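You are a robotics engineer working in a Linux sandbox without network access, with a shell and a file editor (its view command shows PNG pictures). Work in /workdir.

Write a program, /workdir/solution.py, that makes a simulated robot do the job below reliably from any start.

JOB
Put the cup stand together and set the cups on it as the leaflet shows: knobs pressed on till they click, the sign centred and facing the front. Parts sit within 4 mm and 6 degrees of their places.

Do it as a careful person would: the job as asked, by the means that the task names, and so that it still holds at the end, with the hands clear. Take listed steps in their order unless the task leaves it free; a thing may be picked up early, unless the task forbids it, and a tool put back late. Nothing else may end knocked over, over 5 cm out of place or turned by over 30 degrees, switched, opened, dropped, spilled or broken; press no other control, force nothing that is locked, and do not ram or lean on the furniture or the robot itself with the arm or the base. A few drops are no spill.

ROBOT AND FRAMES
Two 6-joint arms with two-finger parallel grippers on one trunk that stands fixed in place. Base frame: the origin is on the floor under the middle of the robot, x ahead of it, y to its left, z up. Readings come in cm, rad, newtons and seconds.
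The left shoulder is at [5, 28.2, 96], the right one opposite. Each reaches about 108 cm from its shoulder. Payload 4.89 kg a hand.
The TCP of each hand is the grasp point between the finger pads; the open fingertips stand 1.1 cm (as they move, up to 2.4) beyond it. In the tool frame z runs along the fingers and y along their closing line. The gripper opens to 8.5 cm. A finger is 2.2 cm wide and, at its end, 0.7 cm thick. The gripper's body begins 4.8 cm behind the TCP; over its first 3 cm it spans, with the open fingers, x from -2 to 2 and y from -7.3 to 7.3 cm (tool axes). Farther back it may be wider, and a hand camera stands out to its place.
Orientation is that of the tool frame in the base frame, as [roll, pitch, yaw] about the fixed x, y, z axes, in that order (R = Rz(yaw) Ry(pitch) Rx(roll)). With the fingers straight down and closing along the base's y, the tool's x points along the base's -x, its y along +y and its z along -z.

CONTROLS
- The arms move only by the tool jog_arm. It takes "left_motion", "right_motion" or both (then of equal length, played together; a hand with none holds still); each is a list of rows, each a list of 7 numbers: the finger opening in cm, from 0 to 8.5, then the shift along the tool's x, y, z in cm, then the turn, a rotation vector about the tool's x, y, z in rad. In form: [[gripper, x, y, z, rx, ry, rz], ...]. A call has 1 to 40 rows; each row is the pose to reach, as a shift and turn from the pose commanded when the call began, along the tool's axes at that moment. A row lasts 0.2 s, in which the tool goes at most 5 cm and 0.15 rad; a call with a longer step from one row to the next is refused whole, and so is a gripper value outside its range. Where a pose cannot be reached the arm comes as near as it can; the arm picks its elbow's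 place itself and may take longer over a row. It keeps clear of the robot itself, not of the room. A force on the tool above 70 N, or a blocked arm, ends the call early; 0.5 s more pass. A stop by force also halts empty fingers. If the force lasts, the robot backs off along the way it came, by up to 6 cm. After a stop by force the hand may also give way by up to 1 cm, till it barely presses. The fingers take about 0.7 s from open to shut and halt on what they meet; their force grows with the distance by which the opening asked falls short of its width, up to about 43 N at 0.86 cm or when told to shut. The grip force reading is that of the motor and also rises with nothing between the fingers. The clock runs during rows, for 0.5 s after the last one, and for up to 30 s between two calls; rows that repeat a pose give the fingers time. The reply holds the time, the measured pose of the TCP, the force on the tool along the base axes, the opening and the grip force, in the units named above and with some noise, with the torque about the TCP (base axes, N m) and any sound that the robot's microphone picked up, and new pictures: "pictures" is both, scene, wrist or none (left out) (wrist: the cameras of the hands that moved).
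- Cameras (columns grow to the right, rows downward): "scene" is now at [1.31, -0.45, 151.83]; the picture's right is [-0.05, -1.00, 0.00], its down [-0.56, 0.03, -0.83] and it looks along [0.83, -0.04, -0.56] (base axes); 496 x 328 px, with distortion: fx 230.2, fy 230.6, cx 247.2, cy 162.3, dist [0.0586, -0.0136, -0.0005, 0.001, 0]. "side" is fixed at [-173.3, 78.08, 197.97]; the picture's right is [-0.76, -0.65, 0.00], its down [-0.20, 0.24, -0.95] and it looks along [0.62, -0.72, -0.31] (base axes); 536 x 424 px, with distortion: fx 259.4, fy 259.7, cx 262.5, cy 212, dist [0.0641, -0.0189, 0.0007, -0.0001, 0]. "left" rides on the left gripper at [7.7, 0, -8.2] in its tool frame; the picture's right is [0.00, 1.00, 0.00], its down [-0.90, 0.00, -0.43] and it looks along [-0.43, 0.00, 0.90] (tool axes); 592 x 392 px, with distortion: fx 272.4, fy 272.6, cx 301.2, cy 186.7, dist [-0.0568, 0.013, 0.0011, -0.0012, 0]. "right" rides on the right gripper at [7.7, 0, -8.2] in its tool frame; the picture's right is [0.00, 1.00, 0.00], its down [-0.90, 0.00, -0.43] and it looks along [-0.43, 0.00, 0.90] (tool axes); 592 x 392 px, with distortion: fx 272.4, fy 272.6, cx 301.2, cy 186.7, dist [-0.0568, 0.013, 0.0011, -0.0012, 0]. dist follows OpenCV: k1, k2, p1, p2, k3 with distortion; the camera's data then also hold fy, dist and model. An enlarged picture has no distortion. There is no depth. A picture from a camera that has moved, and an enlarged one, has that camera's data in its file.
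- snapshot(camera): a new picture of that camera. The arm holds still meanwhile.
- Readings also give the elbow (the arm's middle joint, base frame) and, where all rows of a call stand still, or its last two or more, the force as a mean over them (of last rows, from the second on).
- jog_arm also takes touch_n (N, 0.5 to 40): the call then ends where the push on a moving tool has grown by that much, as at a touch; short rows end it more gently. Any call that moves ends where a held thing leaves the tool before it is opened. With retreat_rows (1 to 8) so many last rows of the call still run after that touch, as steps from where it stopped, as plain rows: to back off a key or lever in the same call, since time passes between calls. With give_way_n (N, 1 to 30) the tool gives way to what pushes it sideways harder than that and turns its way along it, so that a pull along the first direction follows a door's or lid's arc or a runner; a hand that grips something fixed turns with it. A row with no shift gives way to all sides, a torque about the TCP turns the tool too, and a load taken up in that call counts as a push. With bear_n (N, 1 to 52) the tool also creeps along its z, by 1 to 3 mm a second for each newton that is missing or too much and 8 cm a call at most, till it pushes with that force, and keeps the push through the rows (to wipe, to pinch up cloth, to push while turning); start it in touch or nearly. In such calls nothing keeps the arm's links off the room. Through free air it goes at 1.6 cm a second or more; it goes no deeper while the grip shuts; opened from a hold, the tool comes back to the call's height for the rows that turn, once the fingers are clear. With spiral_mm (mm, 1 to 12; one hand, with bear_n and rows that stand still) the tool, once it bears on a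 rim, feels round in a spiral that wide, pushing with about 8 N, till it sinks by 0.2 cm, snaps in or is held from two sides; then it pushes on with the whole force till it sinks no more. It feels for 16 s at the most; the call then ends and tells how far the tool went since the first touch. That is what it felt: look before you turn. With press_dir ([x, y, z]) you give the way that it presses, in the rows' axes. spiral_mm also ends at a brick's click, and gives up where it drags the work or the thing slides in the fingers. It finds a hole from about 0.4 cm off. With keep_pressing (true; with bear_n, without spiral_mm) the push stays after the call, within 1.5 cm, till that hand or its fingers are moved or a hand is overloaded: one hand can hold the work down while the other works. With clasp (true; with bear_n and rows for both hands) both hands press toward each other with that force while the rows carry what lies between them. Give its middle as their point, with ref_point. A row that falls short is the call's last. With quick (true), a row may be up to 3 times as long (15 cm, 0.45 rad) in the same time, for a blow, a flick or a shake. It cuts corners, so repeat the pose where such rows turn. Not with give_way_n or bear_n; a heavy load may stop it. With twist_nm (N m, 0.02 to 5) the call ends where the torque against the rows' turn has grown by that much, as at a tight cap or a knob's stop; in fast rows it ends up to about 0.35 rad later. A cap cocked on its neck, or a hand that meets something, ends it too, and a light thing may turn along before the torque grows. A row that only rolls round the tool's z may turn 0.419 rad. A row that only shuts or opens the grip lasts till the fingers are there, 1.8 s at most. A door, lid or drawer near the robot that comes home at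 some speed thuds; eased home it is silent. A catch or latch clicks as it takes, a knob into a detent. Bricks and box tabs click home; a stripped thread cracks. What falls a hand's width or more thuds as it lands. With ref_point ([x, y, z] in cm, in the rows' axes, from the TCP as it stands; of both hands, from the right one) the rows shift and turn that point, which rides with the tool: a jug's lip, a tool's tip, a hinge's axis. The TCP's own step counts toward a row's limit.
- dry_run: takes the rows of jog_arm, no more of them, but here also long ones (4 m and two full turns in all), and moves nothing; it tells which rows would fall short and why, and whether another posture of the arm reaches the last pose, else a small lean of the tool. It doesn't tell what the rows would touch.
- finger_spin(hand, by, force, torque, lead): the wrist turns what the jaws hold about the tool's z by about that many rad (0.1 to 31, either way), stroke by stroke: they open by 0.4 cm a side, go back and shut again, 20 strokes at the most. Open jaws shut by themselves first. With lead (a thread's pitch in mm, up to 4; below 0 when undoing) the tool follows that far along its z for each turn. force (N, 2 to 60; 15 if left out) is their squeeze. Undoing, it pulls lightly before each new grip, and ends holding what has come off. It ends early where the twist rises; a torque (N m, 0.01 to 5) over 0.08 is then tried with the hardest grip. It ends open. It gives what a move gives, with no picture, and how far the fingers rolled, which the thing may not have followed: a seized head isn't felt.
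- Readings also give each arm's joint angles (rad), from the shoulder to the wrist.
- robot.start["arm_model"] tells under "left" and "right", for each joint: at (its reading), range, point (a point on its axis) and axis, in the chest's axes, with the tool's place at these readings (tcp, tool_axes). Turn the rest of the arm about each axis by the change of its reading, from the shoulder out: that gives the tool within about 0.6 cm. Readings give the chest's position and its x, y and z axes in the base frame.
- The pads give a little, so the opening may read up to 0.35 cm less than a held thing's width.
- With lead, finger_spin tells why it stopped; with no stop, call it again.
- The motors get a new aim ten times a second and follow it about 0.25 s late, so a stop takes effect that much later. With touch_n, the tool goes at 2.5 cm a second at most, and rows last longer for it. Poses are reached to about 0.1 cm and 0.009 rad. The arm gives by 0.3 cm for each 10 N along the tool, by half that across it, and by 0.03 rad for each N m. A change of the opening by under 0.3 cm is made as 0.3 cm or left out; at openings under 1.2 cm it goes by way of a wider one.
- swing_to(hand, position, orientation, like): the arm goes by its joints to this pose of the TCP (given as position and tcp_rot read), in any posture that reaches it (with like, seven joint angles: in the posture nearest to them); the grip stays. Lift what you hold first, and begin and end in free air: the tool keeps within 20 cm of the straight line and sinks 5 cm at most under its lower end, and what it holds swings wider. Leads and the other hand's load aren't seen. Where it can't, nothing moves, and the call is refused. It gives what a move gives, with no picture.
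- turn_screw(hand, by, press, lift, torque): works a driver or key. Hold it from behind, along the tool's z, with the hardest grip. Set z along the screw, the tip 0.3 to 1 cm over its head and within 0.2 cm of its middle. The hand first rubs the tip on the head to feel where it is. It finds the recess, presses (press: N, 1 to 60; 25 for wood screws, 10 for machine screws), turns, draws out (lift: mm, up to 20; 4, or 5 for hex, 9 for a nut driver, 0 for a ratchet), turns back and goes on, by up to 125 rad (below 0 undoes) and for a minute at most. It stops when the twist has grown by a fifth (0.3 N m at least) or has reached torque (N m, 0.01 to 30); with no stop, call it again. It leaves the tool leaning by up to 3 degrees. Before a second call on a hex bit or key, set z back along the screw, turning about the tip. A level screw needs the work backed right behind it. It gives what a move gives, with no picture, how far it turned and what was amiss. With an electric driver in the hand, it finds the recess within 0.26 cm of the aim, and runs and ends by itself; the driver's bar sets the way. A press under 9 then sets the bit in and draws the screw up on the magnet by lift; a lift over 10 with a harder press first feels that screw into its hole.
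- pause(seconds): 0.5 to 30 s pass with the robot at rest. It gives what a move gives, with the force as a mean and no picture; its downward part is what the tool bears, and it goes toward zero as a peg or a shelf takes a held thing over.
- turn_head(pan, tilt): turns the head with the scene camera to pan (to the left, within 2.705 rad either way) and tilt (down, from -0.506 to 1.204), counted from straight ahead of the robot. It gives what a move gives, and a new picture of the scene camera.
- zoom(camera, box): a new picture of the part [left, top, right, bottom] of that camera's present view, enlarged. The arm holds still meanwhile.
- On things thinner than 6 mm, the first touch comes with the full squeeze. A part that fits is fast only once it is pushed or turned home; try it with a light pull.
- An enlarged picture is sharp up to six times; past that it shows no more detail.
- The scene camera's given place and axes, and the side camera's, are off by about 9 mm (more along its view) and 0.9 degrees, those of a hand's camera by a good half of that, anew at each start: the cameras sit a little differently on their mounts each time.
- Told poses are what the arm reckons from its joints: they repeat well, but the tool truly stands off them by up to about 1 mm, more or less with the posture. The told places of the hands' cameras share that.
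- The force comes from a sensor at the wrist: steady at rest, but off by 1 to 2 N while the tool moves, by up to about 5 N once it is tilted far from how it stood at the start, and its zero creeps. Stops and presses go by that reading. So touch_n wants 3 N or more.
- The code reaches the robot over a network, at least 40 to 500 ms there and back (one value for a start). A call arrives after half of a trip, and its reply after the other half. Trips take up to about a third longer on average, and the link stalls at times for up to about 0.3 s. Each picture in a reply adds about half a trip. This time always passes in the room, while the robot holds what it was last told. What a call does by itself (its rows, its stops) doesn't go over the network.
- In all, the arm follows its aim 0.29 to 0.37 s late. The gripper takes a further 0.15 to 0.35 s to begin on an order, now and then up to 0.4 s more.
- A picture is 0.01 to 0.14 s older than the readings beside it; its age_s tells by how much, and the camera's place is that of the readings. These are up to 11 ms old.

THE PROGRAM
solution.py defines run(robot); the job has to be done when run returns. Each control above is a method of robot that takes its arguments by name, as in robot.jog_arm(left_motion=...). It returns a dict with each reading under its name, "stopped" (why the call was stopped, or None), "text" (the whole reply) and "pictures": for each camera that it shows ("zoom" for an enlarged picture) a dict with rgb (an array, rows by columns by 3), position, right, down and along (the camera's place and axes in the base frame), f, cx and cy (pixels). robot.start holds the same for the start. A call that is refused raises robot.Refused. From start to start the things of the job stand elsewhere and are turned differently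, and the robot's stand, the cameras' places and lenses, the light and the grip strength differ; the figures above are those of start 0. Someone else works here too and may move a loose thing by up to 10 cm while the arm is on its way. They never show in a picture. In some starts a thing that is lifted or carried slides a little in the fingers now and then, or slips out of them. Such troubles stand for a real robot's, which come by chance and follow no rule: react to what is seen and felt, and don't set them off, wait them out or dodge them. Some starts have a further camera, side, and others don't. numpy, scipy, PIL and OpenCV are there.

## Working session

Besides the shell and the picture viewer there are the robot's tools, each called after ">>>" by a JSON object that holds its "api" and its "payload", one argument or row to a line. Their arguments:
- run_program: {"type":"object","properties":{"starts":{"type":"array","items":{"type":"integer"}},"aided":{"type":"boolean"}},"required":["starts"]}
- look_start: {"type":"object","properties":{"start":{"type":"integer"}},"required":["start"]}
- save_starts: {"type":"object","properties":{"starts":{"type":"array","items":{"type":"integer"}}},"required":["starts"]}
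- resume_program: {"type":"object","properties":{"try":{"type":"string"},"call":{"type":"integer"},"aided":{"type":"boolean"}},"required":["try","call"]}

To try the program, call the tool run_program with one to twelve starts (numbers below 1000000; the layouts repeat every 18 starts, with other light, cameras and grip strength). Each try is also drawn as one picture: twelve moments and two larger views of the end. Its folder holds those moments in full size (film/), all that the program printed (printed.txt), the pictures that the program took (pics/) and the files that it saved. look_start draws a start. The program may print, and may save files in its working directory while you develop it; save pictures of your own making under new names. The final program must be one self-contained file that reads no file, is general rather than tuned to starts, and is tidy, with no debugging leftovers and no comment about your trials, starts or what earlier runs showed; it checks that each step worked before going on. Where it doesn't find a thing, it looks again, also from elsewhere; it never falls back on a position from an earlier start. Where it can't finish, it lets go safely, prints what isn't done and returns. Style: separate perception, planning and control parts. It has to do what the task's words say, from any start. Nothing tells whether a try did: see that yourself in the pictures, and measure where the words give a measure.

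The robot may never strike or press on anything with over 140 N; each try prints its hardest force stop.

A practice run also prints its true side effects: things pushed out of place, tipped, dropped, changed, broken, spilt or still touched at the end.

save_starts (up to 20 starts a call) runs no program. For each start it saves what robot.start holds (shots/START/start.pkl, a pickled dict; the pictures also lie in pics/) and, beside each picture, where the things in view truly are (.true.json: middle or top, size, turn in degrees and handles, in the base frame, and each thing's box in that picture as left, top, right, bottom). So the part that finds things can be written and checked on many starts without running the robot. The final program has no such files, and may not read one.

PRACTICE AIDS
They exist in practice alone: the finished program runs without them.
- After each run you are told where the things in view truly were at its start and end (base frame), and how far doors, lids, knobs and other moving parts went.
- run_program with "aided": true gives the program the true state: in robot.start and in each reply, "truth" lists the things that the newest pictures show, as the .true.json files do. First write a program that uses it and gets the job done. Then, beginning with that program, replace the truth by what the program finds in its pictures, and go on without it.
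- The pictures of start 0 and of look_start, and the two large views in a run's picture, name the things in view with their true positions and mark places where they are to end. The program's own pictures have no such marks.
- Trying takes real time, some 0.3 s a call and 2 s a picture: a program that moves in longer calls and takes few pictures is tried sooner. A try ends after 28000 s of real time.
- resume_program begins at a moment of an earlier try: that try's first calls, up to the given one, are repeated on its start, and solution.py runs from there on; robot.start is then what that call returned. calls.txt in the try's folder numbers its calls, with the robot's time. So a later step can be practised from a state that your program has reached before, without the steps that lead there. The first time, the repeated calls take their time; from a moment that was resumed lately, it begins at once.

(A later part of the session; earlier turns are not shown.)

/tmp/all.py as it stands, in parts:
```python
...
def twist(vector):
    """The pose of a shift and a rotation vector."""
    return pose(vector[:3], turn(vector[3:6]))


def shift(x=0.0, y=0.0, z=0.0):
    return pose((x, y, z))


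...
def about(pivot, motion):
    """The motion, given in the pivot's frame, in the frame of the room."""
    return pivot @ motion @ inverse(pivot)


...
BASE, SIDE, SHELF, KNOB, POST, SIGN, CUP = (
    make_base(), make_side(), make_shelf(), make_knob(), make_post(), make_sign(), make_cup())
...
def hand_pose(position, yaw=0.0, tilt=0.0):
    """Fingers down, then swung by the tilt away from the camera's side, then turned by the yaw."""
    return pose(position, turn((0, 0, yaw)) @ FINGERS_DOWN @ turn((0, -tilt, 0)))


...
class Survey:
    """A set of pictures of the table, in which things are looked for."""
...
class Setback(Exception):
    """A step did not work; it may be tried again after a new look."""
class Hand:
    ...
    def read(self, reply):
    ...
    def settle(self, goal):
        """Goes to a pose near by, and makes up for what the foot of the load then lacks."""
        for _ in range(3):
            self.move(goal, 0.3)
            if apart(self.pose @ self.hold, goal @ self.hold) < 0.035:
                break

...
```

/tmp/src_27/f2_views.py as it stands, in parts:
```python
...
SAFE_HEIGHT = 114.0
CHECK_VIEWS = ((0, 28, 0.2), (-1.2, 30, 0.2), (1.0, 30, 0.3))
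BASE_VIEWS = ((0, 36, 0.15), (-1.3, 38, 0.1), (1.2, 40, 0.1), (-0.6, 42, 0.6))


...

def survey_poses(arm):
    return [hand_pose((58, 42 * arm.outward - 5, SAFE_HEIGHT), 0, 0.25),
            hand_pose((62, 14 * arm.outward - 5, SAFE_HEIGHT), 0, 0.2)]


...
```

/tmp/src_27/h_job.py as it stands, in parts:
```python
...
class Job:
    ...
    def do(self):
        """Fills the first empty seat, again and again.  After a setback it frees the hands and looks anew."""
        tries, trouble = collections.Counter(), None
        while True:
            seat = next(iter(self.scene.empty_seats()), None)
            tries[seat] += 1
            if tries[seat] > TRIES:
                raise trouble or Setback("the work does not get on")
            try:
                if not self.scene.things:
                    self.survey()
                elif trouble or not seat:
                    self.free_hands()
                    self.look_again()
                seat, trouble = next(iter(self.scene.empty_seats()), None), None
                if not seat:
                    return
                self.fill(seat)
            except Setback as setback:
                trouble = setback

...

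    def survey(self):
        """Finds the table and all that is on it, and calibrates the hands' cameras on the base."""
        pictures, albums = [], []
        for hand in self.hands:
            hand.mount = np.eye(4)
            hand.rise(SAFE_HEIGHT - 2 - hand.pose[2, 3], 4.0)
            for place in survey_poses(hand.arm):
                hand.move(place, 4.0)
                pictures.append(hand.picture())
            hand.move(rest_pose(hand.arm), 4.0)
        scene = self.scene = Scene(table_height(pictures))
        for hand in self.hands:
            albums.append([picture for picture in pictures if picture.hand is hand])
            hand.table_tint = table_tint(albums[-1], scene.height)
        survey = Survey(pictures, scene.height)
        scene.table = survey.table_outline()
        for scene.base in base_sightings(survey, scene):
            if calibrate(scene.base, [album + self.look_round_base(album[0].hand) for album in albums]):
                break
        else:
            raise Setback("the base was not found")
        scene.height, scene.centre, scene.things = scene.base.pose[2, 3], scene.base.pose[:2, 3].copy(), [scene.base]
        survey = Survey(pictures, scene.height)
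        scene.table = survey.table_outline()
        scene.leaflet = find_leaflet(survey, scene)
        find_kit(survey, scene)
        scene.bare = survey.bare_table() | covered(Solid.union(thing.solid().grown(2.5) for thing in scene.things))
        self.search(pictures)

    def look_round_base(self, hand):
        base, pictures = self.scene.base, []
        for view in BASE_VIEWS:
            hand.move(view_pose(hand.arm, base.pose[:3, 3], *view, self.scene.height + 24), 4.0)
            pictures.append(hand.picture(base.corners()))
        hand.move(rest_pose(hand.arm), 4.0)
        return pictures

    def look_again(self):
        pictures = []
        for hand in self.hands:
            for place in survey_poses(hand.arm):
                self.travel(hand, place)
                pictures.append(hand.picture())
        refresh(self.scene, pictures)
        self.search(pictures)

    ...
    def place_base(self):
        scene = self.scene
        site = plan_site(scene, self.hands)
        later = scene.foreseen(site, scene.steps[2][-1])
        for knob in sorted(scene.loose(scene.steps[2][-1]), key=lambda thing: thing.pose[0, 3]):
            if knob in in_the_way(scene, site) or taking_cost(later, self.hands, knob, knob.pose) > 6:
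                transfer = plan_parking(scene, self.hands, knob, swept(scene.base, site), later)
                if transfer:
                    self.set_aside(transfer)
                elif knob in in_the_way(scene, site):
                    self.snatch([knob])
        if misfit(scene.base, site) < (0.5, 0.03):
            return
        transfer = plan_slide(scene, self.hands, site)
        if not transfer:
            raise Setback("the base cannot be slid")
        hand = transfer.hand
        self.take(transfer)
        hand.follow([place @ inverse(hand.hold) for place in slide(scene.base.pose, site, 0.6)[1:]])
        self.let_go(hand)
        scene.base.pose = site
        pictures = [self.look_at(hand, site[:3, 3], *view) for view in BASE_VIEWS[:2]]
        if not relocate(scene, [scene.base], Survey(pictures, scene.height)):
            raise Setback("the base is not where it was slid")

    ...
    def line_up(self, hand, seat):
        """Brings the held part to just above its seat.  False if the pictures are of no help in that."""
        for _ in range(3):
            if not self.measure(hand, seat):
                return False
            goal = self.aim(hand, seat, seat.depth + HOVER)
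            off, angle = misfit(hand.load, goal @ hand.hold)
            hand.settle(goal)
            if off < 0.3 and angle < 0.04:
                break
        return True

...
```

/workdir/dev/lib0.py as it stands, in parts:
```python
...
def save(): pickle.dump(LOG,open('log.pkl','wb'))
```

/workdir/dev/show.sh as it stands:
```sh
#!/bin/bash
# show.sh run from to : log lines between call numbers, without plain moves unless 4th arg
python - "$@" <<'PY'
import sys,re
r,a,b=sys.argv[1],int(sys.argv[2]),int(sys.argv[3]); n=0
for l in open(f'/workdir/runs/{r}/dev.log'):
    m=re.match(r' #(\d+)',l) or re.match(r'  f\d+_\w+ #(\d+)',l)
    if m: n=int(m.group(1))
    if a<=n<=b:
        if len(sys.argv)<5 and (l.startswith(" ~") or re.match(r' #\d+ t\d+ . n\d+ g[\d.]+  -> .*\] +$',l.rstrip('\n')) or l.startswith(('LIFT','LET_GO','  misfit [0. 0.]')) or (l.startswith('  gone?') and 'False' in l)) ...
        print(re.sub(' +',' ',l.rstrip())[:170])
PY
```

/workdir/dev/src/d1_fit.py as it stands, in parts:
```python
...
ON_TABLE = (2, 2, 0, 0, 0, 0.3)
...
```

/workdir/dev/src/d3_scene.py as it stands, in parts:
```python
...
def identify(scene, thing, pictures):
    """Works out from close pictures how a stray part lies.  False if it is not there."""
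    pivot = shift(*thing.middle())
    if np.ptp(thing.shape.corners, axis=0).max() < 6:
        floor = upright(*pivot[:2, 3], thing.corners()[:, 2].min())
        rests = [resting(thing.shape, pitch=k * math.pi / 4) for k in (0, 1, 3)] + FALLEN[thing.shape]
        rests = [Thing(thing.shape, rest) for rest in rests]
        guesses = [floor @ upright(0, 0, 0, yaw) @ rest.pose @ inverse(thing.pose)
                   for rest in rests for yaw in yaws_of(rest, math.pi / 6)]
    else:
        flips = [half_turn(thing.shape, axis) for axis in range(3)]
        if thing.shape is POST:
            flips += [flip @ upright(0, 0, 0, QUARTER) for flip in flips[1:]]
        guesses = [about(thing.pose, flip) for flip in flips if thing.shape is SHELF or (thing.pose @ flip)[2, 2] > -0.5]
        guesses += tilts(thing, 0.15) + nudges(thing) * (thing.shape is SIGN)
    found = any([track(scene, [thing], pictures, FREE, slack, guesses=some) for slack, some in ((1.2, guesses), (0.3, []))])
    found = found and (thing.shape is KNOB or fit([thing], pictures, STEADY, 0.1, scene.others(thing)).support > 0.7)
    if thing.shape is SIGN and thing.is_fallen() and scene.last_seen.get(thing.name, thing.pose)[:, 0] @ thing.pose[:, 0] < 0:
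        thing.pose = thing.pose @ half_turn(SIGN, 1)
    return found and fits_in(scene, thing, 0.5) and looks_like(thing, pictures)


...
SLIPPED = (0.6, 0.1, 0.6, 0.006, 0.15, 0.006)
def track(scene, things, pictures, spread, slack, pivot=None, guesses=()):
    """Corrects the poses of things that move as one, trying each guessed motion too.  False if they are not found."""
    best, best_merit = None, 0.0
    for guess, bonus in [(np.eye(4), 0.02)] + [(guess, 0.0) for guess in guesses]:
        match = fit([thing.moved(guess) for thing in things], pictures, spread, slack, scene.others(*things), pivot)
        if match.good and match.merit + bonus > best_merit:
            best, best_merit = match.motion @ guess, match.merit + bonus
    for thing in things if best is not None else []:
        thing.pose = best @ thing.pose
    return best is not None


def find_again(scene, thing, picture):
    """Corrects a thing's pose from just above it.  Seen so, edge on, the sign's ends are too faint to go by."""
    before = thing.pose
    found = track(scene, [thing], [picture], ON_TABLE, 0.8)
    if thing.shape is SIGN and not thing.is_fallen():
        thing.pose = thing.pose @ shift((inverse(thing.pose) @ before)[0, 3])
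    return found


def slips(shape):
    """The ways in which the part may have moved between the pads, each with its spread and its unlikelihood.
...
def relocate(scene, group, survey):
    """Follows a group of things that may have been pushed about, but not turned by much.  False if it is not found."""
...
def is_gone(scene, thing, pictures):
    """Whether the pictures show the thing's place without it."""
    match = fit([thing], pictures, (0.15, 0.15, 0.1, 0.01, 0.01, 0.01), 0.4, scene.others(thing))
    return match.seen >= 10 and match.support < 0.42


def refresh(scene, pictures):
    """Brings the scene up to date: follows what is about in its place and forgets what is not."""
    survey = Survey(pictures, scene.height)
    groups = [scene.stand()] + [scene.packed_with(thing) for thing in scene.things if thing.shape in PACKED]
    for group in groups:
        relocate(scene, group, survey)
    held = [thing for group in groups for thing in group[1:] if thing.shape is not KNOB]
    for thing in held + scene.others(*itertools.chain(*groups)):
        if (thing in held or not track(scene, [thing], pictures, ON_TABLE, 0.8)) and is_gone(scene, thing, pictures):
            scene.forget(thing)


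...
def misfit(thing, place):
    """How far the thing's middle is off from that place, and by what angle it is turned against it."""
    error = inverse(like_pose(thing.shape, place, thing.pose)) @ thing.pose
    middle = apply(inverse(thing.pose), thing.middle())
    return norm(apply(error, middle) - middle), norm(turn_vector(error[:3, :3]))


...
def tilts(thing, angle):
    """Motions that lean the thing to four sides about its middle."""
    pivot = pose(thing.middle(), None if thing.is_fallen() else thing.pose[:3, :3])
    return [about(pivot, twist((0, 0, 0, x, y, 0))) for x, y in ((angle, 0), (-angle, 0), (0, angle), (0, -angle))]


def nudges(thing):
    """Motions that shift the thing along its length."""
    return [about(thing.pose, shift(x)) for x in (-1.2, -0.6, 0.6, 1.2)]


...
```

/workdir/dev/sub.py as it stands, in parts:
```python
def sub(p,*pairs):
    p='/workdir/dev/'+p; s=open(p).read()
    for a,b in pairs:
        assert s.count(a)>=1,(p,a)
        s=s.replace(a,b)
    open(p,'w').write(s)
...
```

```bash
cd /workdir && dev/show.sh 027_start209 30 75 all | cut -c1-150; echo ------; dev/show.sh 027_start206 160 260
```

```text
 #30 t63 r n23 g8.5 -> [ 64.71 -13.71 99.93] op 8.51 F [-0.7, -0.6, 0.4] T [0.03, 0.03, 0.04]
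 #32 t66 r n10 g8.5 -> [ 50.04 -42.04 113.92] op 8.51 F [-0.7, 0.7, 0.0] T [-0.1, -0.05, -0.01]
SEARCH
 #33 t85 r n6 g8.5 -> [ 52.36 -35.18 97.81] op 8.51 F [-0.9, 0.2, 0.7] T [-0.05, 0.01, 0.06]
 face 0.3677147626876831
 f001_sign #34 sup 1.00/1.00 n 110 d [-0.07 -0.01 0. 0. 0. 0.06] OK
 things 23 missing [] empty 20
 base [ 83.32 -1.67 72.97 -0. -0. -94.12] [array([ 0.31, 0.23, 1.16, -0.33, 0.31, 0.05]), array([ 0.15, 0.51, 0.88, -0.12, -0.31, -0.25])]
FILL side [-10. -1.5 1.2]
PLACE_BASE
TAKE base left cost 0.1 grip [-12.16 0. 3.85] tilt 0.00
 #35 t113 r n6 g8.5 -> [ 49.95 -42.08 114.03] op 8.51 F [-0.3, 0.2, 0.0] T [-0.02, -0.01, 0.0]
 #36 t116 l n10 g3.5 -> [71.56 22.09 93.26] op 3.51 F [-1.6, -0.3, 0.5] T [0.05, -0.22, 0.02]
 #37 t126 l n6 g3.5 {'touch_n': 12.5} -> [84.21 10.35 81.3 ] op 3.51 F [-0.2, 0.3, -0.1] T [-0.02, -0.03, 0.0]
 f002_base #38 sup 0.94/0.93 n 85 d [-0.11 0.09 0. 0. 0. 0.23] OK
 #39 t128 l n3 g3.5 -> [84.24 10.57 79.83] op 3.51 F [0.4, 0.6, 0.0] T [-0.09, 0.05, 0.0]
 #40 t130 l n7 g3.5 {'touch_n': 5.0} -> [84.22 10.57 76.84] op 3.51 F [-0.1, 0.1, 0.4] T [-0.01, -0.02, -0.01]
 #41 t131 l n1 g0.0 -> [84.2 10.59 76.89] op 2.68 F [-0.1, 2.3, 1.2] T [0.22, 0.34, -0.26]
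 #42 t133 l n5 g0.0 -> [82.35 10.43 76.82] op 2.64 F [3.4, 0.6, 1.4] T [0.08, 0.02, 0.43]
 #43 t134 l n1 g3.5 -> [82.23 10.38 76.81] op 3.51 F [1.2, 0.8, -0.1] T [-0.08, 0.16, -0.01]
 #44 t136 l n6 g3.5 -> [82.23 10.39 81.3 ] op 3.51 F [-0.1, 0.7, 0.1] T [-0.09, -0.03, -0.01]
 #45 t138 l n7 g3.5 -> [76.24 -1.64 99.33] op 3.51 F [-0.9, 0.4, 0.9] T [-0.02, -0.11, -0.01]
 #47 t142 l n14 g3.5 -> [ 80.15 2.61 101.34] op 3.51 F [-0.4, -0.2, 1.1] T [0.05, -0.06, 0.0]
 f003_base #48 sup 0.99/0.97 n 402 d [-0.15 7.45 0. 0. 0. 1.34] OK
BRING side right cost 5.4 grip [-0. 3.74 9.04] tilt 0.45 side [-10. -1.5 1.2]
TAKE side right cost 5.4 grip [-0. 3.74 9.04] tilt 0.45
 #49 t150 l n15 g3.5 -> [ 49.95 41.92 114.11] op 3.51 F [-0.9, -0.1, -0.1] T [0.05, -0.14, 0.03]
 #50 t154 r n18 g3.3 -> [ 89.45 -21.14 94.7 ] op 3.33 F [-0.9, 0.2, 0.9] T [-0.02, 0.01, 0.05]
 #51 t158 r n3 g3.3 {'touch_n': 12.5} -> [ 89.51 -21.34 88. ] op 3.33 F [-0.8, 0.2, 0.8] T [-0.04, 0.02, 0.04]
 f004_side #52 sup 0.89/0.87 n 82 d [-0.02 0.04 0. 0. 0. -0.19] OK
 #53 t159 r n3 g3.3 -> [ 89.5 -21.2 86.52] op 3.33 F [-0.5, 0.5, 0.6] T [-0.05, 0.04, 0.03]
 #54 t162 r n7 g3.3 {'touch_n': 5.0} -> [ 89.6 -21.32 83.49] op 3.33 F [-0.6, 0.1, 0.5] T [-0.04, 0.03, 0.05]
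 #55 t163 r n1 g0.0 -> [ 89.57 -21.27 83.47] op 1.6 F [-0.6, 0.3, 0.7] T [-0.03, -0.08, 0.05]
LIFT
 #56 t165 r n7 g0.0 -> [ 89.62 -21.26 86.06] op 1.6 F [-0.7, 0.5, -1.0] T [-0.07, -0.03, 0.01]
 #57 t170 r n20 g0.0 -> [91.13 7.68 88.26] op 1.6 F [-0.6, 0.6, -0.9] T [-0.08, -0.01, 0.02]
 #58 t172 r n3 g0.0 {'touch_n': 12.5} -> [91.58 7.87 85.3 ] op 1.6 F [-0.9, 0.6, -0.5] T [-0.08, -0.04, 0.02]
LINE_UP side [-10. -1.5 1.2]
 f005_heldside #59 sup 0.87/0.82 n 62 d [ 0.07 0.02 0.02 -0. 0.17 0. ] OK
 f006_base #59 sup 1.00/1.00 n 75 d [ 0.1 -0.04 0. 0. 0. -0.1 ] OK
 #60 t175 r n3 g0.0 -> [91.46 7.68 85.39] op 1.6 F [-0.8, 0.3, -0.3] T [-0.05, 0.0, 0.04]
INSERT side [-10. -1.5 1.2]
 #61 t176 r n2 g0.0 -> [91.46 7.7 85.34] op 1.6 F [-1.0, 0.3, -0.7] T [-0.03, -0.03, 0.05]
 ~62 t179 r n9 g0.0 {'touch_n': 5.0} -> [91.47 7.68 84.37] op 1.6 F [-1.1, 0.4, -0.9] T [-0.07, -0.08, 0.04]
 ~63 t180 r n2 g0.0 -> [91.45 7.71 84.22] op 1.6 F [-0.6, 0.4, -1.0] T [-0.05, -0.01, 0.05]
 ~64 t181 r n2 g0.0 -> [91.48 7.71 84.13] op 1.6 F [-0.6, 0.6, -1.1] T [-0.09, -0.03, 0.03]
 ~65 t182 r n2 g0.0 -> [91.5 7.7 83.97] op 1.6 F [-0.7, 0.7, -0.9] T [-0.09, -0.02, 0.02]
 ~66 t183 r n2 g0.0 -> [91.51 7.7 83.94] op 1.6 F [-0.6, 0.5, -0.1] T [-0.06, 0.04, 0.03]
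 ~67 t184 r n2 g0.0 -> [91.46 7.68 83.88] op 1.6 F [0.3, 0.7, 1.7] T [-0.05, 0.19, 0.01]
 peck #61-67 at [-0.02 -0.02 2.08] h 0.63 end [-0.02 -0.08 0.65] F [0.3 0.7 1.7] Ty 0.19
 #68 t185 r n2 g0.0 -> [91.49 7.69 84.01] op 1.6 F [-1.0, 0.3, -0.8] T [-0.04, -0.06, 0.03]
 #69 t187 r n3 g0.0 -> [91.4 7.7 84.04] op 1.6 F [-0.8, 0.2, -1.1] T [-0.04, -0.05, 0.04]
 #70 t188 r n2 g0.0 -> [91.32 7.71 84.11] op 1.6 F [-0.5, 0.5, -1.0] T [-0.06, -0.01, 0.02]
 ~71 t189 r n2 g0.0 -> [91.33 7.71 83.92] op 1.6 F [-0.5, 0.1, -0.7] T [-0.03, 0.05, 0.05]
 ~72 t190 r n2 g0.0 -> [91.31 7.68 83.87] op 1.6 F [0.5, 0.5, 1.3] T [-0.04, 0.19, 0.02]
 ~73 t191 r n2 g0.0 -> [91.27 7.67 83.8 ] op 1.6 F [0.7, 0.6, 2.4] T [-0.04, 0.26, -0.01]
 peck #70-73 at [-0.01 -0.16 0.85] h 0.55 end [ 0.03 -0.27 0.57] F [0.7 0.6 2.4] Ty 0.26
 #74 t193 r n4 g0.0 -> [91.31 7.7 84.79] op 1.6 F [-1.1, 0.2, -1.3] T [-0.04, -0.11, 0.03]
 #75 t194 r n3 g0.0 -> [91.64 7.7 84.82] op 1.6 F [-0.8, 0.3, -0.9] T [-0.06, -0.04, 0.02]
------
 f021_base #160 sup 0.96/0.95 n 93 d [-0.02 0.09 0. 0. 0. 0.06] OK
 f022_side #160 sup 0.94/0.89 n 120 d [ 0.04 -0.03 -0.05 0.58 0.01 -0.03] OK
FILL shelf [ 0. -7.5 4.2]
BRING shelf left cost 0.8 grip [-2. 0. 2.22] tilt 0.00 shelf [ 0. -7.5 4.2]
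TAKE shelf left cost 0.8 grip [-2. 0. 2.22] tilt 0.00
 #163 t470 l n5 g7.3 {'touch_n': 12.5} -> [75.87 36.02 79.68] op 7.33 F [-0.2, -0.6, 0.9] T [0.08, -0.02, 0.01]
 f023_shelf #164 sup 1.00/1.00 n 84 d [ 0.1 0.02 0. 0. 0. -0.05] OK
 #166 t474 l n7 g7.3 {'touch_n': 5.0} -> [76.07 35.99 75.2 ] op 7.33 F [-0.1, -0.6, 0.5] T [0.11, -0.02, 0.0]
 #171 t495 l n5 g0.0 {'touch_n': 12.5} -> [72.31 -1.1 82.92] op 5.59 F [0.0, -0.6, -0.2] T [0.1, -0.02, 0.01]
LINE_UP shelf [ 0. -7.5 4.2]
 f024_heldshelf #172 sup 1.00/1.00 n 48 d [ 0. -0.02 -0.08 -0.02 0.17 -0.13] OK
 f025_base #172 sup 0.94/0.88 n 53 d [ 0.02 0.05 0. 0. 0. -0.29] OK
INSERT shelf [ 0. -7.5 4.2]
 #176 t508 l n40 g0.0 {'touch_n': 5.0} -> [72.32 -1.19 79.48] op 5.59 F [0.1, -0.5, 1.2] T [0.0, 0.03, 0.0] stopped in row 33 (left hand): TOUCH
 SEATED shelf left True 1 [ 0.04 -0.03 0.11] toolx [-1. 0. -0.]
SITS_WELL shelf [ 0. -7.5 4.2]
 f026_base #180 sup 0.73/0.64 n 182 d [ 0.03 -0.07 0. 0. 0. 0.48] OK
 f027_shelf #180 sup 1.00/1.00 n 112 d [ 0.01 0.01 0.09 1.37 -0.19 -0.15] OK
FILL shelf [ 0. -1.5 7.7]
BRING shelf left cost 1.6 grip [-2. 0. 2.22] tilt 0.00 shelf [ 0. -1.5 7.7]
TAKE shelf left cost 1.6 grip [-2. 0. 2.22] tilt 0.00
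 #182 t530 l n5 g7.3 {'touch_n': 12.5} -> [77.85 17.53 79.8 ] op 7.37 F [0.1, -0.7, 0.8] T [0.1, 0.01, 0.0]
 f028_shelf #183 sup 1.00/1.00 n 84 d [ 0.03 -0.01 0. 0. 0. 0.04] OK
 #185 t534 l n6 g7.3 {'touch_n': 5.0} -> [77.81 17.49 75.29] op 7.37 F [0.3, -0.9, 0.6] T [0.12, 0.03, 0.01]
 #189 t551 l n4 g0.0 {'touch_n': 12.5} -> [78.14 -0.89 86.49] op 5.59 F [0.2, -1.0, -0.4] T [0.11, 0.0, 0.01]
LINE_UP shelf [ 0. -1.5 7.7]
 f029_heldshelf #190 sup 0.48/0.19 n 49 d [0. 0. 0. 0. 0. 0.] BAD
LOOK_FROM_HIGHER shelf [ 0. -1.5 7.7]
 f030_heldshelf #192 sup 0.40/0.14 n 48 d [0. 0. 0. 0. 0. 0.] BAD
SETBACK the shelf and its seat cannot be made out
PUT_DOWN [79.82 17.52 73.03]
 #196 t572 l n8 g0.0 {'touch_n': 12.5} -> [77.84 17.47 77.93] op 5.59 F [0.0, -0.6, -0.3] T [0.1, -0.04, -0.01]
 f031_heldshelf #197 sup 0.64/0.54 n 46 d [-0.46 -0.03 0.01 0. -0.07 -0.25] OK
 #199 t580 l n27 g0.0 {'touch_n': 5.0} -> [77.38 17.57 75.4 ] op 5.59 F [0.1, -0.9, 0.6] T [0.13, -0.12, -0.01] stopped in row 25 (left hand): TOUCH
LAY_DOWN
LAY_DOWN
LOOK_AGAIN
 f032_base #210 sup 0.84/0.78 n 1819 d [-0.03 -0.06 0. 0. 0. -0.16] OK
 f033_rack #210 sup 0.94/0.91 n 778 d [-0. -0.01 0. 0. 0. 0.01] OK
 f034_signholder #210 sup 0.70/0.66 n 458 d [ 0.05 -0. 0. 0. 0. -0.15] OK
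 f035_shelf #210 sup 0.75/0.68 n 385 d [-0.01 -0.01 0. 0. 0. -0.04] OK
 f036_shelf #210 sup 0.55/0.44 n 382 d [0.57 0.05 0. 0. 0. 0.32] BAD
 f037_cup #210 sup 0.92/0.86 n 129 d [ 0.02 -0.01 0. 0. 0. 0.49] OK
 f038_cup #210 sup 0.73/0.66 n 165 d [-0.03 -0.02 0. 0. 0. 1.32] OK
 f039_cup #210 sup 0.88/0.82 n 153 d [-0.03 -0.01 0. 0. 0. 1.91] OK
 f040_cup #210 sup 0.86/0.81 n 172 d [-0.02 0.04 0. 0. 0. 0.49] OK
 f041_cup #210 sup 0.68/0.62 n 159 d [-0.03 0.01 0. 0. 0. -1.58] OK
 f042_cup #210 sup 0.65/0.62 n 144 d [ 0.01 -0. 0. 0. 0. 3.11] OK
 f043_knob #210 sup 1.00/1.00 n 80 d [-0.01 0.01 0. 0. 0. 1.75] OK
 f044_knob #210 sup 1.00/1.00 n 72 d [-0.08 -0.03 0. 0. 0. 1.97] OK
 f045_knob #210 sup 1.00/1.00 n 96 d [-0.01 -0.01 0. 0. 0. -0.96] OK
 f046_knob #210 sup 0.99/0.98 n 96 d [-0.02 0.01 0. 0. 0. 0.83] OK
 f047_knob #210 sup 1.00/1.00 n 96 d [-0. -0.01 0. 0. 0. -0.91] OK
 f048_knob #210 sup 1.00/1.00 n 96 d [-0.09 -0.02 0. 0. 0. -0.12] OK
SEARCH
 face 0.3567647337913513
 f049_sign #212 sup 1.00/1.00 n 110 d [-0.03 0.02 0. 0. 0. 0.03] OK
 things 23 missing [] empty 17
FILL shelf [ 0. -1.5 7.7]
BRING shelf left cost 1.6 grip [2. 0. 2.22] tilt 0.00 shelf [ 0. -1.5 7.7]
TAKE shelf left cost 1.6 grip [2. 0. 2.22] tilt 0.00
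 #215 t629 l n5 g7.3 {'touch_n': 12.5} -> [77.86 17.58 79.81] op 7.37 F [0.0, -0.7, 0.6] T [0.09, -0.02, 0.01]
 f050_shelf #216 sup 0.72/0.50 n 86 d [ 0.79 0.03 0. 0. 0. -0.01] OK
 #218 t633 l n6 g7.3 {'touch_n': 5.0} -> [78.57 17.51 75.31] op 7.37 F [0.1, -0.6, 0.6] T [0.09, 0.03, 0.01]
 #222 t650 l n4 g0.0 {'touch_n': 12.5} -> [78.18 -0.8 86.46] op 5.59 F [0.3, -1.0, -0.3] T [0.09, 0.01, 0.0]
LINE_UP shelf [ 0. -1.5 7.7]
 f051_heldshelf #223 sup 0.77/0.60 n 48 d [-0.05 0. 0.01 0. -0. -0.06] OK
 f052_base #223 sup 0.80/0.78 n 100 d [0.03 0.06 0. 0. 0. 0.02] OK
INSERT shelf [ 0. -1.5 7.7]
 #227 t664 l n40 g0.0 {'touch_n': 5.0} -> [78.23 -0.86 81.87] op 5.59 F [0.1, -0.7, 3.4] T [0.31, 0.01, -0.02]
 #228 t665 l n1 g0.0 {'touch_n': 5.0} -> [78.15 -0.99 81.61] op 5.59 F [-0.8, -1.4, 2.0] T [0.27, -0.05, 0.05]
SETBACK the shelf found nothing to rest on
PUT_DOWN [80.61 17.55 73.03]
 #232 t684 l n8 g0.0 {'touch_n': 12.5} -> [78.47 17.48 78.05] op 5.59 F [-1.2, -1.0, 2.2] T [0.17, -0.16, 0.02]
 f053_heldshelf #233 sup 0.60/0.40 n 69 d [ 0.01 -0.04 -0.05 0.06 21.95 0.14] OK
 #236 t701 l n27 g0.0 {'touch_n': 5.0} -> [78.01 17.58 75.26] op 5.59 F [0.4, -1.0, 2.3] T [0.14, 0.09, 0.06] stopped in row 25 (left hand): TOUCH
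LAY_DOWN
LAY_DOWN
LOOK_AGAIN
 f054_base #247 sup 0.83/0.76 n 1800 d [-0.05 -0.06 0. 0. 0. -0.03] OK
 f055_rack #247 sup 0.94/0.91 n 776 d [-0.01 -0. 0. 0. 0. -0.01] OK
 f056_signholder #247 sup 0.68/0.62 n 463 d [ 0.03 0. 0. 0. 0. -0.01] OK
 f057_shelf #247 sup 0.79/0.72 n 385 d [ 0.02 -0.01 0. 0. 0. 0.05] OK
 f058_shelf #247 sup 0.53/0.45 n 382 d [ 0.46 -0.01 0. 0. 0. 0.38] BAD
 f059_cup #247 sup 0.94/0.90 n 127 d [ 0.03 0.02 0. 0. 0. -4.75] OK
 f060_cup #247 sup 0.77/0.74 n 167 d [ 0.03 0.04 0. 0. 0. -3.09] OK
 f061_cup #247 sup 0.89/0.80 n 152 d [ 0.03 0.03 0. 0. 0. -0.61] OK
 f062_cup #247 sup 0.80/0.72 n 172 d [ 0.02 -0.03 0. 0. 0. 0.74] OK
 f063_cup #247 sup 0.72/0.66 n 160 d [ 0.04 -0. 0. 0. 0. -1.82] OK
 f064_cup #247 sup 0.67/0.63 n 142 d [-0.03 0.01 0. 0. 0. 0.92] OK
 f065_knob #247 sup 1.00/1.00 n 77 d [ 0.01 -0.01 0. 0. 0. -0.36] OK
 f066_knob #247 sup 1.00/1.00 n 72 d [-0. -0.01 0. 0. 0. 2.16] OK
 f067_knob #247 sup 1.00/1.00 n 96 d [0.01 0. 0. 0. 0. 0.77] OK
 f068_knob #247 sup 1.00/1.00 n 96 d [-0.01 -0. 0. 0. 0. -0.11] OK
 f069_knob #247 sup 1.00/1.00 n 96 d [-0. 0.02 0. 0. 0. 1.55] OK
 f070_knob #247 sup 0.99/0.98 n 96 d [-0. 0.01 0. 0. 0. -1.55] OK
SEARCH
 face 0.37899842858314514
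 f071_sign #249 sup 1.00/1.00 n 110 d [-0.04 -0.02 0. 0. 0. 0.06] OK
 things 23 missing [] empty 17
FILL shelf [ 0. -1.5 7.7]
BRING shelf left cost 1.9 grip [-2. 0. 2.22] tilt 0.00 shelf [ 0. -1.5 7.7]
TAKE shelf left cost 1.9 grip [-2. 0. 2.22] tilt 0.00
 #252 t750 l n5 g7.3 {'touch_n': 12.5} -> [78.67 17.62 79.76] op 7.37 F [-0.6, -0.4, 0.6] T [0.06, -0.08, 0.0]
 f072_shelf #253 sup 0.71/0.49 n 84 d [-0.07 -0.06 0. 0. 0. 0.29] OK
 #255 t755 l n7 g7.3 {'touch_n': 5.0} -> [78.69 17.56 75.19] op 7.37 F [-0.2, -0.9, 0.9] T [0.13, -0.03, -0.01]
 #259 t772 l n4 g0.0 {'touch_n': 12.5} -> [78.27 -0.84 86.48] op 5.59 F [0.1, -0.8, -0.2] T [0.05, 0.0, 0.0]
LINE_UP shelf [ 0. -1.5 7.7]
 f073_heldshelf #260 sup 0.76/0.60 n 47 d [ 0.02 0.02 -0.09 -0.01 0.06 0.26] OK
 f074_base #260 sup 0.79/0.72 n 100 d [0.03 0.08 0. 0. 0. 0.02] OK
```

```bash
cd /workdir/runs/027_start206 && python - <<'E'
from PIL import Image
import glob
fs=[glob.glob(f'f{n:03d}*')[0] for n in (28,29,30,31,36,50)]
ims=[Image.open(f).convert('RGB') for f in fs]
print([i.size for i in ims])
W=640
ims=[i.resize((W,int(i.size[1]*W/i.size[0]))) for i in ims]
H=max(i.size[1] for i in ims)
s=Image.new('RGB',(3*W,2*H))
for k,i in enumerate(ims): s.paste(i,((k%3)*W,(k//3)*H))
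s.save('/tmp/s.png')
E
cd /workdir; dev/show.sh 027_start206 185 200 all | cut -c1-140; grep -n "SHELF" dev/src/b_parts.py; sed -n 1,190p dev/src/b_parts.py | grep -n -A14 "^SHELF"
```

```text
[(900, 596), (900, 596), (900, 596), (900, 596), (900, 596), (900, 596)]
 #185 t534 l n6 g7.3 {'touch_n': 5.0} -> [77.81 17.49 75.29] op 7.37 F [0.3, -0.9, 0.6] T [0.12, 0.03, 0.01]
 #186 t537 l n1 g0.0 -> [77.81 17.47 75.37] op 5.59 F [0.4, -0.2, 3.5] T [0.15, 0.06, 0.01]
LIFT
 #187 t539 l n7 g0.0 -> [77.82 17.5 78.31] op 5.59 F [0.2, -0.7, -0.6] T [0.08, -0.01, 0.0]
 #188 t547 l n34 g0.0 -> [78.3 -0.86 92.48] op 5.59 F [-0.1, -0.2, -0.8] T [-0.01, -0.02, -0.02]
 #189 t551 l n4 g0.0 {'touch_n': 12.5} -> [78.14 -0.89 86.49] op 5.59 F [0.2, -1.0, -0.4] T [0.11, 0.0, 0.01]
LINE_UP shelf [ 0. -1.5 7.7]
 f029_heldshelf #190 sup 0.48/0.19 n 49 d [0. 0. 0. 0. 0. 0.] BAD
LOOK_FROM_HIGHER shelf [ 0. -1.5 7.7]
 #191 t554 l n5 g0.0 -> [78.29 -0.78 92.42] op 5.59 F [-0.1, -1.3, -0.4] T [0.15, -0.03, -0.01]
 f030_heldshelf #192 sup 0.40/0.14 n 48 d [0. 0. 0. 0. 0. 0.] BAD
SETBACK the shelf and its seat cannot be made out
 #193 t556 l n1 g0.0 -> [78.28 -0.79 92.39] op 5.59 F [-0.1, -1.0, -0.4] T [0.11, -0.03, -0.01]
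 #194 t558 l n4 g0.0 -> [78.29 -0.79 95.41] op 5.59 F [0.2, -0.8, -0.8] T [0.08, 0.02, 0.0]
PUT_DOWN [79.82 17.52 73.03]
 #195 t564 l n27 g0.0 -> [77.81 17.46 93.41] op 5.59 F [0.0, -0.8, 0.0] T [0.12, -0.05, 0.01]
 #196 t572 l n8 g0.0 {'touch_n': 12.5} -> [77.84 17.47 77.93] op 5.59 F [0.0, -0.6, -0.3] T [0.1, -0.04, -0.01]
 f031_heldshelf #197 sup 0.64/0.54 n 46 d [-0.46 -0.03 0.01 0. -0.07 -0.25] OK
 #198 t574 l n4 g0.0 -> [77.35 17.55 78.04] op 5.59 F [0.1, -0.9, -0.7] T [0.13, -0.03, 0.0]
 #199 t580 l n27 g0.0 {'touch_n': 5.0} -> [77.38 17.57 75.4 ] op 5.59 F [0.1, -0.9, 0.6] T [0.13, -0.12, -0.01] stopped in row 25 (left hand
 #200 t582 l n1 g7.3 -> [77.38 17.57 75.4 ] op 7.37 F [0.1, -0.8, 0.8] T [0.11, 0.0, 0.01]
74:BASE, SIDE, SHELF, KNOB, POST, SIGN, CUP = (
98:    SHELF: [resting(SHELF, pitch=math.pi)],
129:        [Seat(SHELF, shelf, PEG_HEIGHT) for shelf in shelves],
```

View /tmp/s.png

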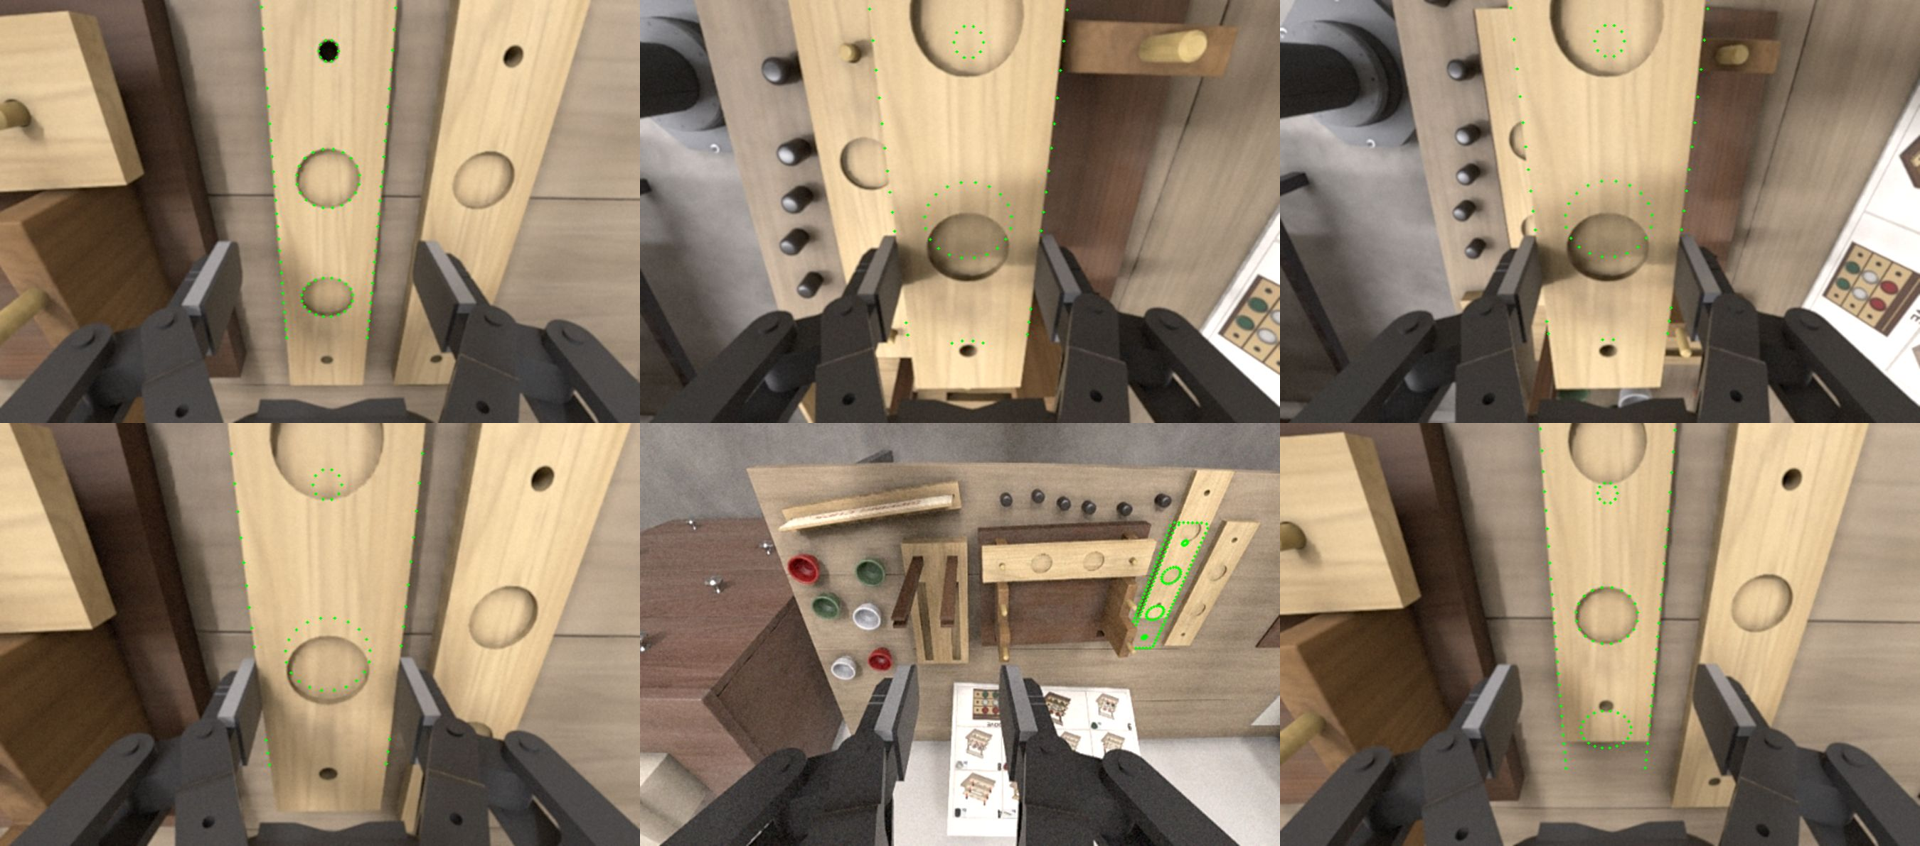

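```bash
cd /workdir/dev && python - <<'E'
exec(open('sub.py').read())
sub('src/d3_scene.py',
('''    """Motions that shift the thing along its length."""
    return [about(thing.pose, shift(x)) for x in (-1.2, -0.6, 0.6, 1.2)]
''','''    """Motions that shift a long part along its length: its long edges fit there just as well."""
    steps = {SIGN: (0.6, 1.2), SHELF: np.arange(1.2, 10, 1.2)}.get(thing.shape, ())
    return [about(thing.pose, shift(way * step)) for step in steps for way in (-1, 1)]
'''),
("guesses += tilts(thing, 0.15) + nudges(thing) * (thing.shape is SIGN)","guesses += tilts(thing, 0.15) + nudges(thing)"),
("found = track(scene, [thing], [picture], ON_TABLE, 0.8)\n","found = track(scene, [thing], [picture], ON_TABLE, 0.8, guesses=nudges(thing) * (thing.shape is SHELF))\n"),
('''    best, best_merit = None, 0.0
    for slip, spread, doubt in slips(thing.shape):
        guess = about(pads, twist(slip))
        match''','''    best, best_merit = None, 0.0
    guesses = [(about(pads, twist(slip)), spread, doubt) for slip, spread, doubt in slips(thing.shape)]
    guesses += [(nudge, SLIPPED, 0.1) for nudge in nudges(thing) if thing.shape is SHELF]
    for guess, spread, doubt in guesses:
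        match'''),
('''        if (thing in held or not track(scene, [thing], pictures, ON_TABLE, 0.8)) and is_gone(scene, thing, pictures):
''','''        followed = thing not in held and track(scene, [thing], pictures, ON_TABLE, 0.8, guesses=nudges(thing))
        if not followed and is_gone(scene, thing, pictures):
'''))
sub('src/h_job.py',
('''            off, angle = misfit(hand.load, goal @ hand.hold)
            hand.settle(goal)
''','''            off, angle = misfit(hand.load, goal @ hand.hold)
            if off > 3.5:
                raise Setback(f"the {seat.name} is not held where it was meant to be")
            hand.settle(goal)
'''),
('''        if not relocate(scene, [scene.base], Survey(pictures, scene.height)):
''','''        if not relocate(scene, [scene.base], Survey(pictures, scene.height)) or misfit(scene.base, site)[0] > 1.5:
'''),
('''                    self.survey()
''','''                    self.survey(tries[seat])
'''),
('''                    self.look_again()
''','''                    self.look_again(tries[seat])
'''),
('def survey(self):','def survey(self, attempt):'),
('''            for place in survey_poses(hand.arm):
                hand.move''','''            for place in survey_poses(hand.arm, attempt):
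                hand.move'''),
('self.look_round_base(album[0].hand)','self.look_round_base(album[0].hand, attempt)'),
('''    def look_round_base(self, hand):
        base, pictures = self.scene.base, []
        for view in BASE_VIEWS:
''','''    def look_round_base(self, hand, attempt):
        base, pictures = self.scene.base, []
        for view in base_views(attempt):
'''),
('def look_again(self):','def look_again(self, attempt):'),
('''            for place in survey_poses(hand.arm):
                self.travel''','''            for place in survey_poses(hand.arm, attempt):
                self.travel'''),
('for view in BASE_VIEWS[:2]]','for view in base_views()[:2]]'))
sub('src/f2_views.py',
('''BASE_VIEWS = ((0, 36, 0.15), (-1.3, 38, 0.1), (1.2, 40, 0.1), (-0.6, 42, 0.6))
''',''),
('''def survey_poses(arm):
    return [hand_pose((58, 42 * arm.outward - 5, SAFE_HEIGHT), 0, 0.25),
            hand_pose((62, 14 * arm.outward - 5, SAFE_HEIGHT), 0, 0.2)]
''','''def side_step(attempt):
    """To which side a view is taken: the first two looks are from the middle, further ones from either side."""
    return 0 if attempt < 3 else (-1) ** attempt


def survey_poses(arm, attempt):
    aside = 4 * side_step(attempt) - 5
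    return [hand_pose((58, 42 * arm.outward + aside, SAFE_HEIGHT), 0, 0.25),
            hand_pose((62, 14 * arm.outward + aside, SAFE_HEIGHT), 0, 0.2)]


def base_views(attempt=1):
    """Views round the base: the yaw, distance and tilt of each."""
    views = ((0, 36, 0.15), (-1.3, 38, 0.1), (1.2, 40, 0.1), (-0.6, 42, 0.6))
    return [(yaw + 0.2 * side_step(attempt), distance, tilt) for yaw, distance, tilt in views]
'''))
E
grep -n "survey\|look_again\|BASE_VIEWS" wrap.py drop.py t_*.py off.py | cut -c1-160; cat src/e_arm.py
```

```text
wrap.py:81:        if name in ("fill", "survey", "look_again"): _save(self)
wrap.py:82:        if name in ("survey", "look_again"): _log("  things", len(self.scene.things), "missing", sorted({s.name for s in self.scene.seats if missing(
wrap.py:83:        if name == "survey": _log("  base", _six(self.scene.base.pose), [_six(h.mount) for h in self.hands])
wrap.py:101:for _n in ("survey", "take", "lift", "set_aside", "place_base", "fill", "line_up", "insert", "put_down", "lay_down", "bring", "search", "sits_well",
t_cal2.py:4:    hands,pics=load_survey(run)
t_col.py:14:        if p.tag!='survey': continue
t_col.py:19:        tb=col(P); ref=table_tint([q for q in pics if q.tag=="survey" and q.hand is p.hand],73.); S['table'].append(tb-ref)
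t_search.py:5:    S=[p for p in pics if p.tag=='survey']
off.py:54:def load_survey(run):


# =============================================================================
# PLANNING
# =============================================================================

SLACK = 1.2
CLOSE, ROOMY = 0.7, 3.0
HOPS, INWARD = (1.5, 3.0), 7.0


class Arm:
    """What an arm can reach and where its links then are."""

    def __init__(self, side):
        self.shoulder = SHOULDERS[side]
        self.outward = 1 if side == "left" else -1

    def chain(self, position, along):
        """The wrist, the way of its link, the normal of the arm's plane and the forearm's end."""
        wrist = position - HAND_LENGTH * along
        x, y, _ = np.moveaxis(wrist - self.shoulder, -1, 0)
        heading = np.arctan2(y, x) + self.outward * np.arcsin(WRIST_OFFSET / np.maximum(np.hypot(x, y), WRIST_OFFSET))
        normal = np.stack([-np.sin(heading), np.cos(heading), 0 * heading], -1)
        link = unit(np.cross(along, normal))
        return wrist, link, normal, wrist - WRIST_LINK * link + self.outward * WRIST_OFFSET * normal

    def roll(self, poses):
        link = self.chain(poses[..., :3, 3], poses[..., :3, 2])[1]
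        return np.arctan2(-(link * poses[..., :3, 1]).sum(-1), -(link * poses[..., :3, 0]).sum(-1))

    def stretch(self, position, along):
        return np.linalg.norm(self.chain(position, along)[3] - self.shoulder, axis=-1)

    def slack(self, poses):
        """How much farther the arm could stretch; far below zero where the wrist cannot turn so."""
        _, _, normal, end = self.chain(poses[..., :3, 3], poses[..., :3, 2])
        awry = (np.abs(self.roll(poses)) > ROLL_LIMIT) | (np.abs((normal * poses[..., :3, 2]).sum(-1)) > SIDEWAYS_LIMIT)
        return np.where(awry, -99.0, UPPER_ARM + FOREARM - np.linalg.norm(end - self.shoulder, axis=-1))

    def drawn_in(self, place, slack=SLACK):
        """The pose, brought toward the shoulder as far as is needed to reach it."""
        place = place.copy()
        for _ in range(4):
            over = self.stretch(place[:3, 3], place[:3, 2]) + slack - UPPER_ARM - FOREARM
            place[:2, 3] += max(over, 0) * 1.05 * unit(self.shoulder[:2] - place[:2, 3])
        return place

    def links(self, place):
        """The wrist and the forearm as boxes."""
        wrist, link, normal, end = self.chain(place[:3, 3], place[:3, 2])
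        way, span = unit(end - self.shoulder), min(norm(end - self.shoulder), UPPER_ARM + FOREARM)
        ahead = (UPPER_ARM ** 2 - FOREARM ** 2 + span ** 2) / (2 * span)
        elbow = self.shoulder + ahead * way + math.sqrt(max(UPPER_ARM ** 2 - ahead ** 2, 0)) * np.cross(way, normal)
        bend = wrist - WRIST_LINK * link

        def bar(a, b, across, radius):
            along = unit(b - a)
            frame = np.array([along, across, np.cross(along, across)]).T
            return Solid(pose((a + b) / 2, frame)[None], np.array([[norm(b - a) / 2 + radius + 1, radius, radius]]))

        return bar(bend, wrist, place[:3, 2], 4.0) + bar(end, bend, link, 4.0) + bar(elbow, end, normal, 4.0)

    def glide(self, start, goal, step=1.0):
        """Poses in small steps from one to the other, with the wrist rolling the way that is open."""
        ends = np.array([start, goal])
        rolls = self.roll(ends)
        swing = norm(start[:3, 2] - goal[:3, 2]) + abs(rolls[1] - rolls[0]) + apart(start, goal) / 50
        count = max(1, math.ceil(max(norm(goal[:3, 3] - start[:3, 3]), swing / 0.034) / step))
        share = np.arange(1, count + 1)[:, None] / count
        position = start[:3, 3] + share * (goal[:3, 3] - start[:3, 3])
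        along = unit(start[:3, 2] + share * (goal[:3, 2] - start[:3, 2]))
        link = self.chain(position, along)[1]
        roll = rolls[0] + share * (rolls[1] - rolls[0])
        x = -np.cos(roll) * link + np.sin(roll) * np.cross(along, link)
        poses = np.tile(np.eye(4), (count, 1, 1))
        poses[:, :3] = np.stack([x, np.cross(along, x), along, position], -1)
        return poses

    def solid(self, place, body):
        return body.moved(place) + self.links(place)

    def clearance(self, place, body, obstacles):
        return self.solid(place, body).gap(obstacles)

    def ascent(self, place, level):
        """Stops on the way up to a level: straight up as far as the arm reaches, and from there drawn in."""
        column = np.array([shift(z=z) @ place for z in np.linspace(0, level - place[2, 3], 12)])
        reached = np.cumprod(self.slack(column) > SLACK).sum()
        return [*column[reached - 1:reached][:len(column) - reached], self.drawn_in(column[-1])]

    def entries(self, goal):
        """The poses by which the hand may come down to the goal: that itself, then others on its level, farther and farther off."""
        yield goal
        homeward = math.atan2(*(self.shoulder - goal[:3, 3])[1::-1])
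        for distance, angle in itertools.product((7, 14, 28), sorted(np.arange(-7, 8) * math.pi / 12, key=abs)):
            yield shift(distance * math.cos(homeward + angle), distance * math.sin(homeward + angle)) @ goal

    def outlines(self, start, goal, laden):
        """Lists of stops from one pose to the other.

        A load may move in from the table's front edge, stay low for a share of the way and climb aslant.  It comes in from above.
        """
        yield [start, goal]
        leads = []
        for hop, inward, share in itertools.product(HOPS if laden else (), (0, INWARD), (0, 0.35, 0.7)):
            inside = shift(inward, 0, hop) @ start
            leads.append([start, shift(z=hop) @ start, inside, shift(*share * (goal - inside)[:2, 3]) @ inside])
        for level in max(start[2, 3], goal[2, 3] + ROOMY * laden) + np.array((0, *HOPS, 6, 10, 14, 19, 25)):
            up, down = self.ascent(start, level), self.ascent(goal, level)[::-1]
            for back in (0, 8, 18):
                yield [start, *up, shift(-back) @ up[-1], shift(-back) @ down[0], *down, goal]
            for lead, steep in itertools.product(leads, (0, 0.35, 1)):
                height = lead[-1][2, 3]
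                yield [*lead, *self.ascent(lead[-1], height + steep * max(level - height, 0)), *down, goal]

    def route(self, start, goal, body, obstacles, pace, hazard=None):
        """A free way for the hand and its load, as poses a pace apart and closer where it is tight; or None.

        With a load, hazard tells how bad it would be to lose it at given points.
        """
        def plain_cost(stops):
            points = np.array(stops)[:, :3, 3] - hang * UP
            lengths = np.linalg.norm(np.diff(points, axis=0), axis=1)
            return lengths @ (1 + hazard(np.linspace(points[:-1], points[1:], 8)).mean(0)) if hazard else lengths.sum()

        def leg(a, b):
            key = a.tobytes() + b.tobytes()
            if key not in legs:
                legs[key] = self.walk(a, b, body, obstacles, pace, least_gap, least_slack)
            return legs[key]

        hang, legs = start[2, 3] - body.moved(start).corners()[:, 2].min(), {}
        least_gap = min(CLOSE, *(self.clearance(end, body, obstacles) - 0.15 for end in (start, goal)))
        least_slack = min(SLACK, self.slack(start), self.slack(goal)) - 0.4
        for beside in (entry for entry in self.entries(goal) if leg(entry, goal)[1] < math.inf):
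            outlines, best, best_cost = self.outlines(start, beside, hazard is not None), None, math.inf
            for cost, stops in sorted(((plain_cost(stops), stops + [goal]) for stops in outlines), key=lambda entry: entry[0]):
                rows = []
                for a, b in zip(stops, stops[1:]):
                    steps, tightness = leg(a, b) if cost < best_cost else ([], math.inf)
                    rows, cost = rows + steps, cost + tightness
                if cost < best_cost:
                    best, best_cost = rows, cost
            if best is not None:
                return best

    def walk(self, start, goal, body, obstacles, pace, least_gap, least_slack):
        """Paces out a straight leg, and tells the cost of its tightness; infinite if it is blocked or out of reach."""
        if np.allclose(start, goal):
            return [], 0.0
        poses, k, rows, cost = self.glide(start, goal), -1, [], 0.0
        if self.slack(poses).min() < least_slack:
            return [], math.inf
        gap = self.clearance(start, body, obstacles)
        while k < len(poses) - 1:
            stride = int(np.clip(gap, 1, pace))
            k = min(k + stride, len(poses) - 1)
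            gap = self.clearance(poses[k], body, obstacles)
            if gap < least_gap:
                return [], math.inf
            rows.append(poses[k])
            cost += 2 * stride * max(0.0, ROOMY - gap) ** 2
        return rows, cost
```

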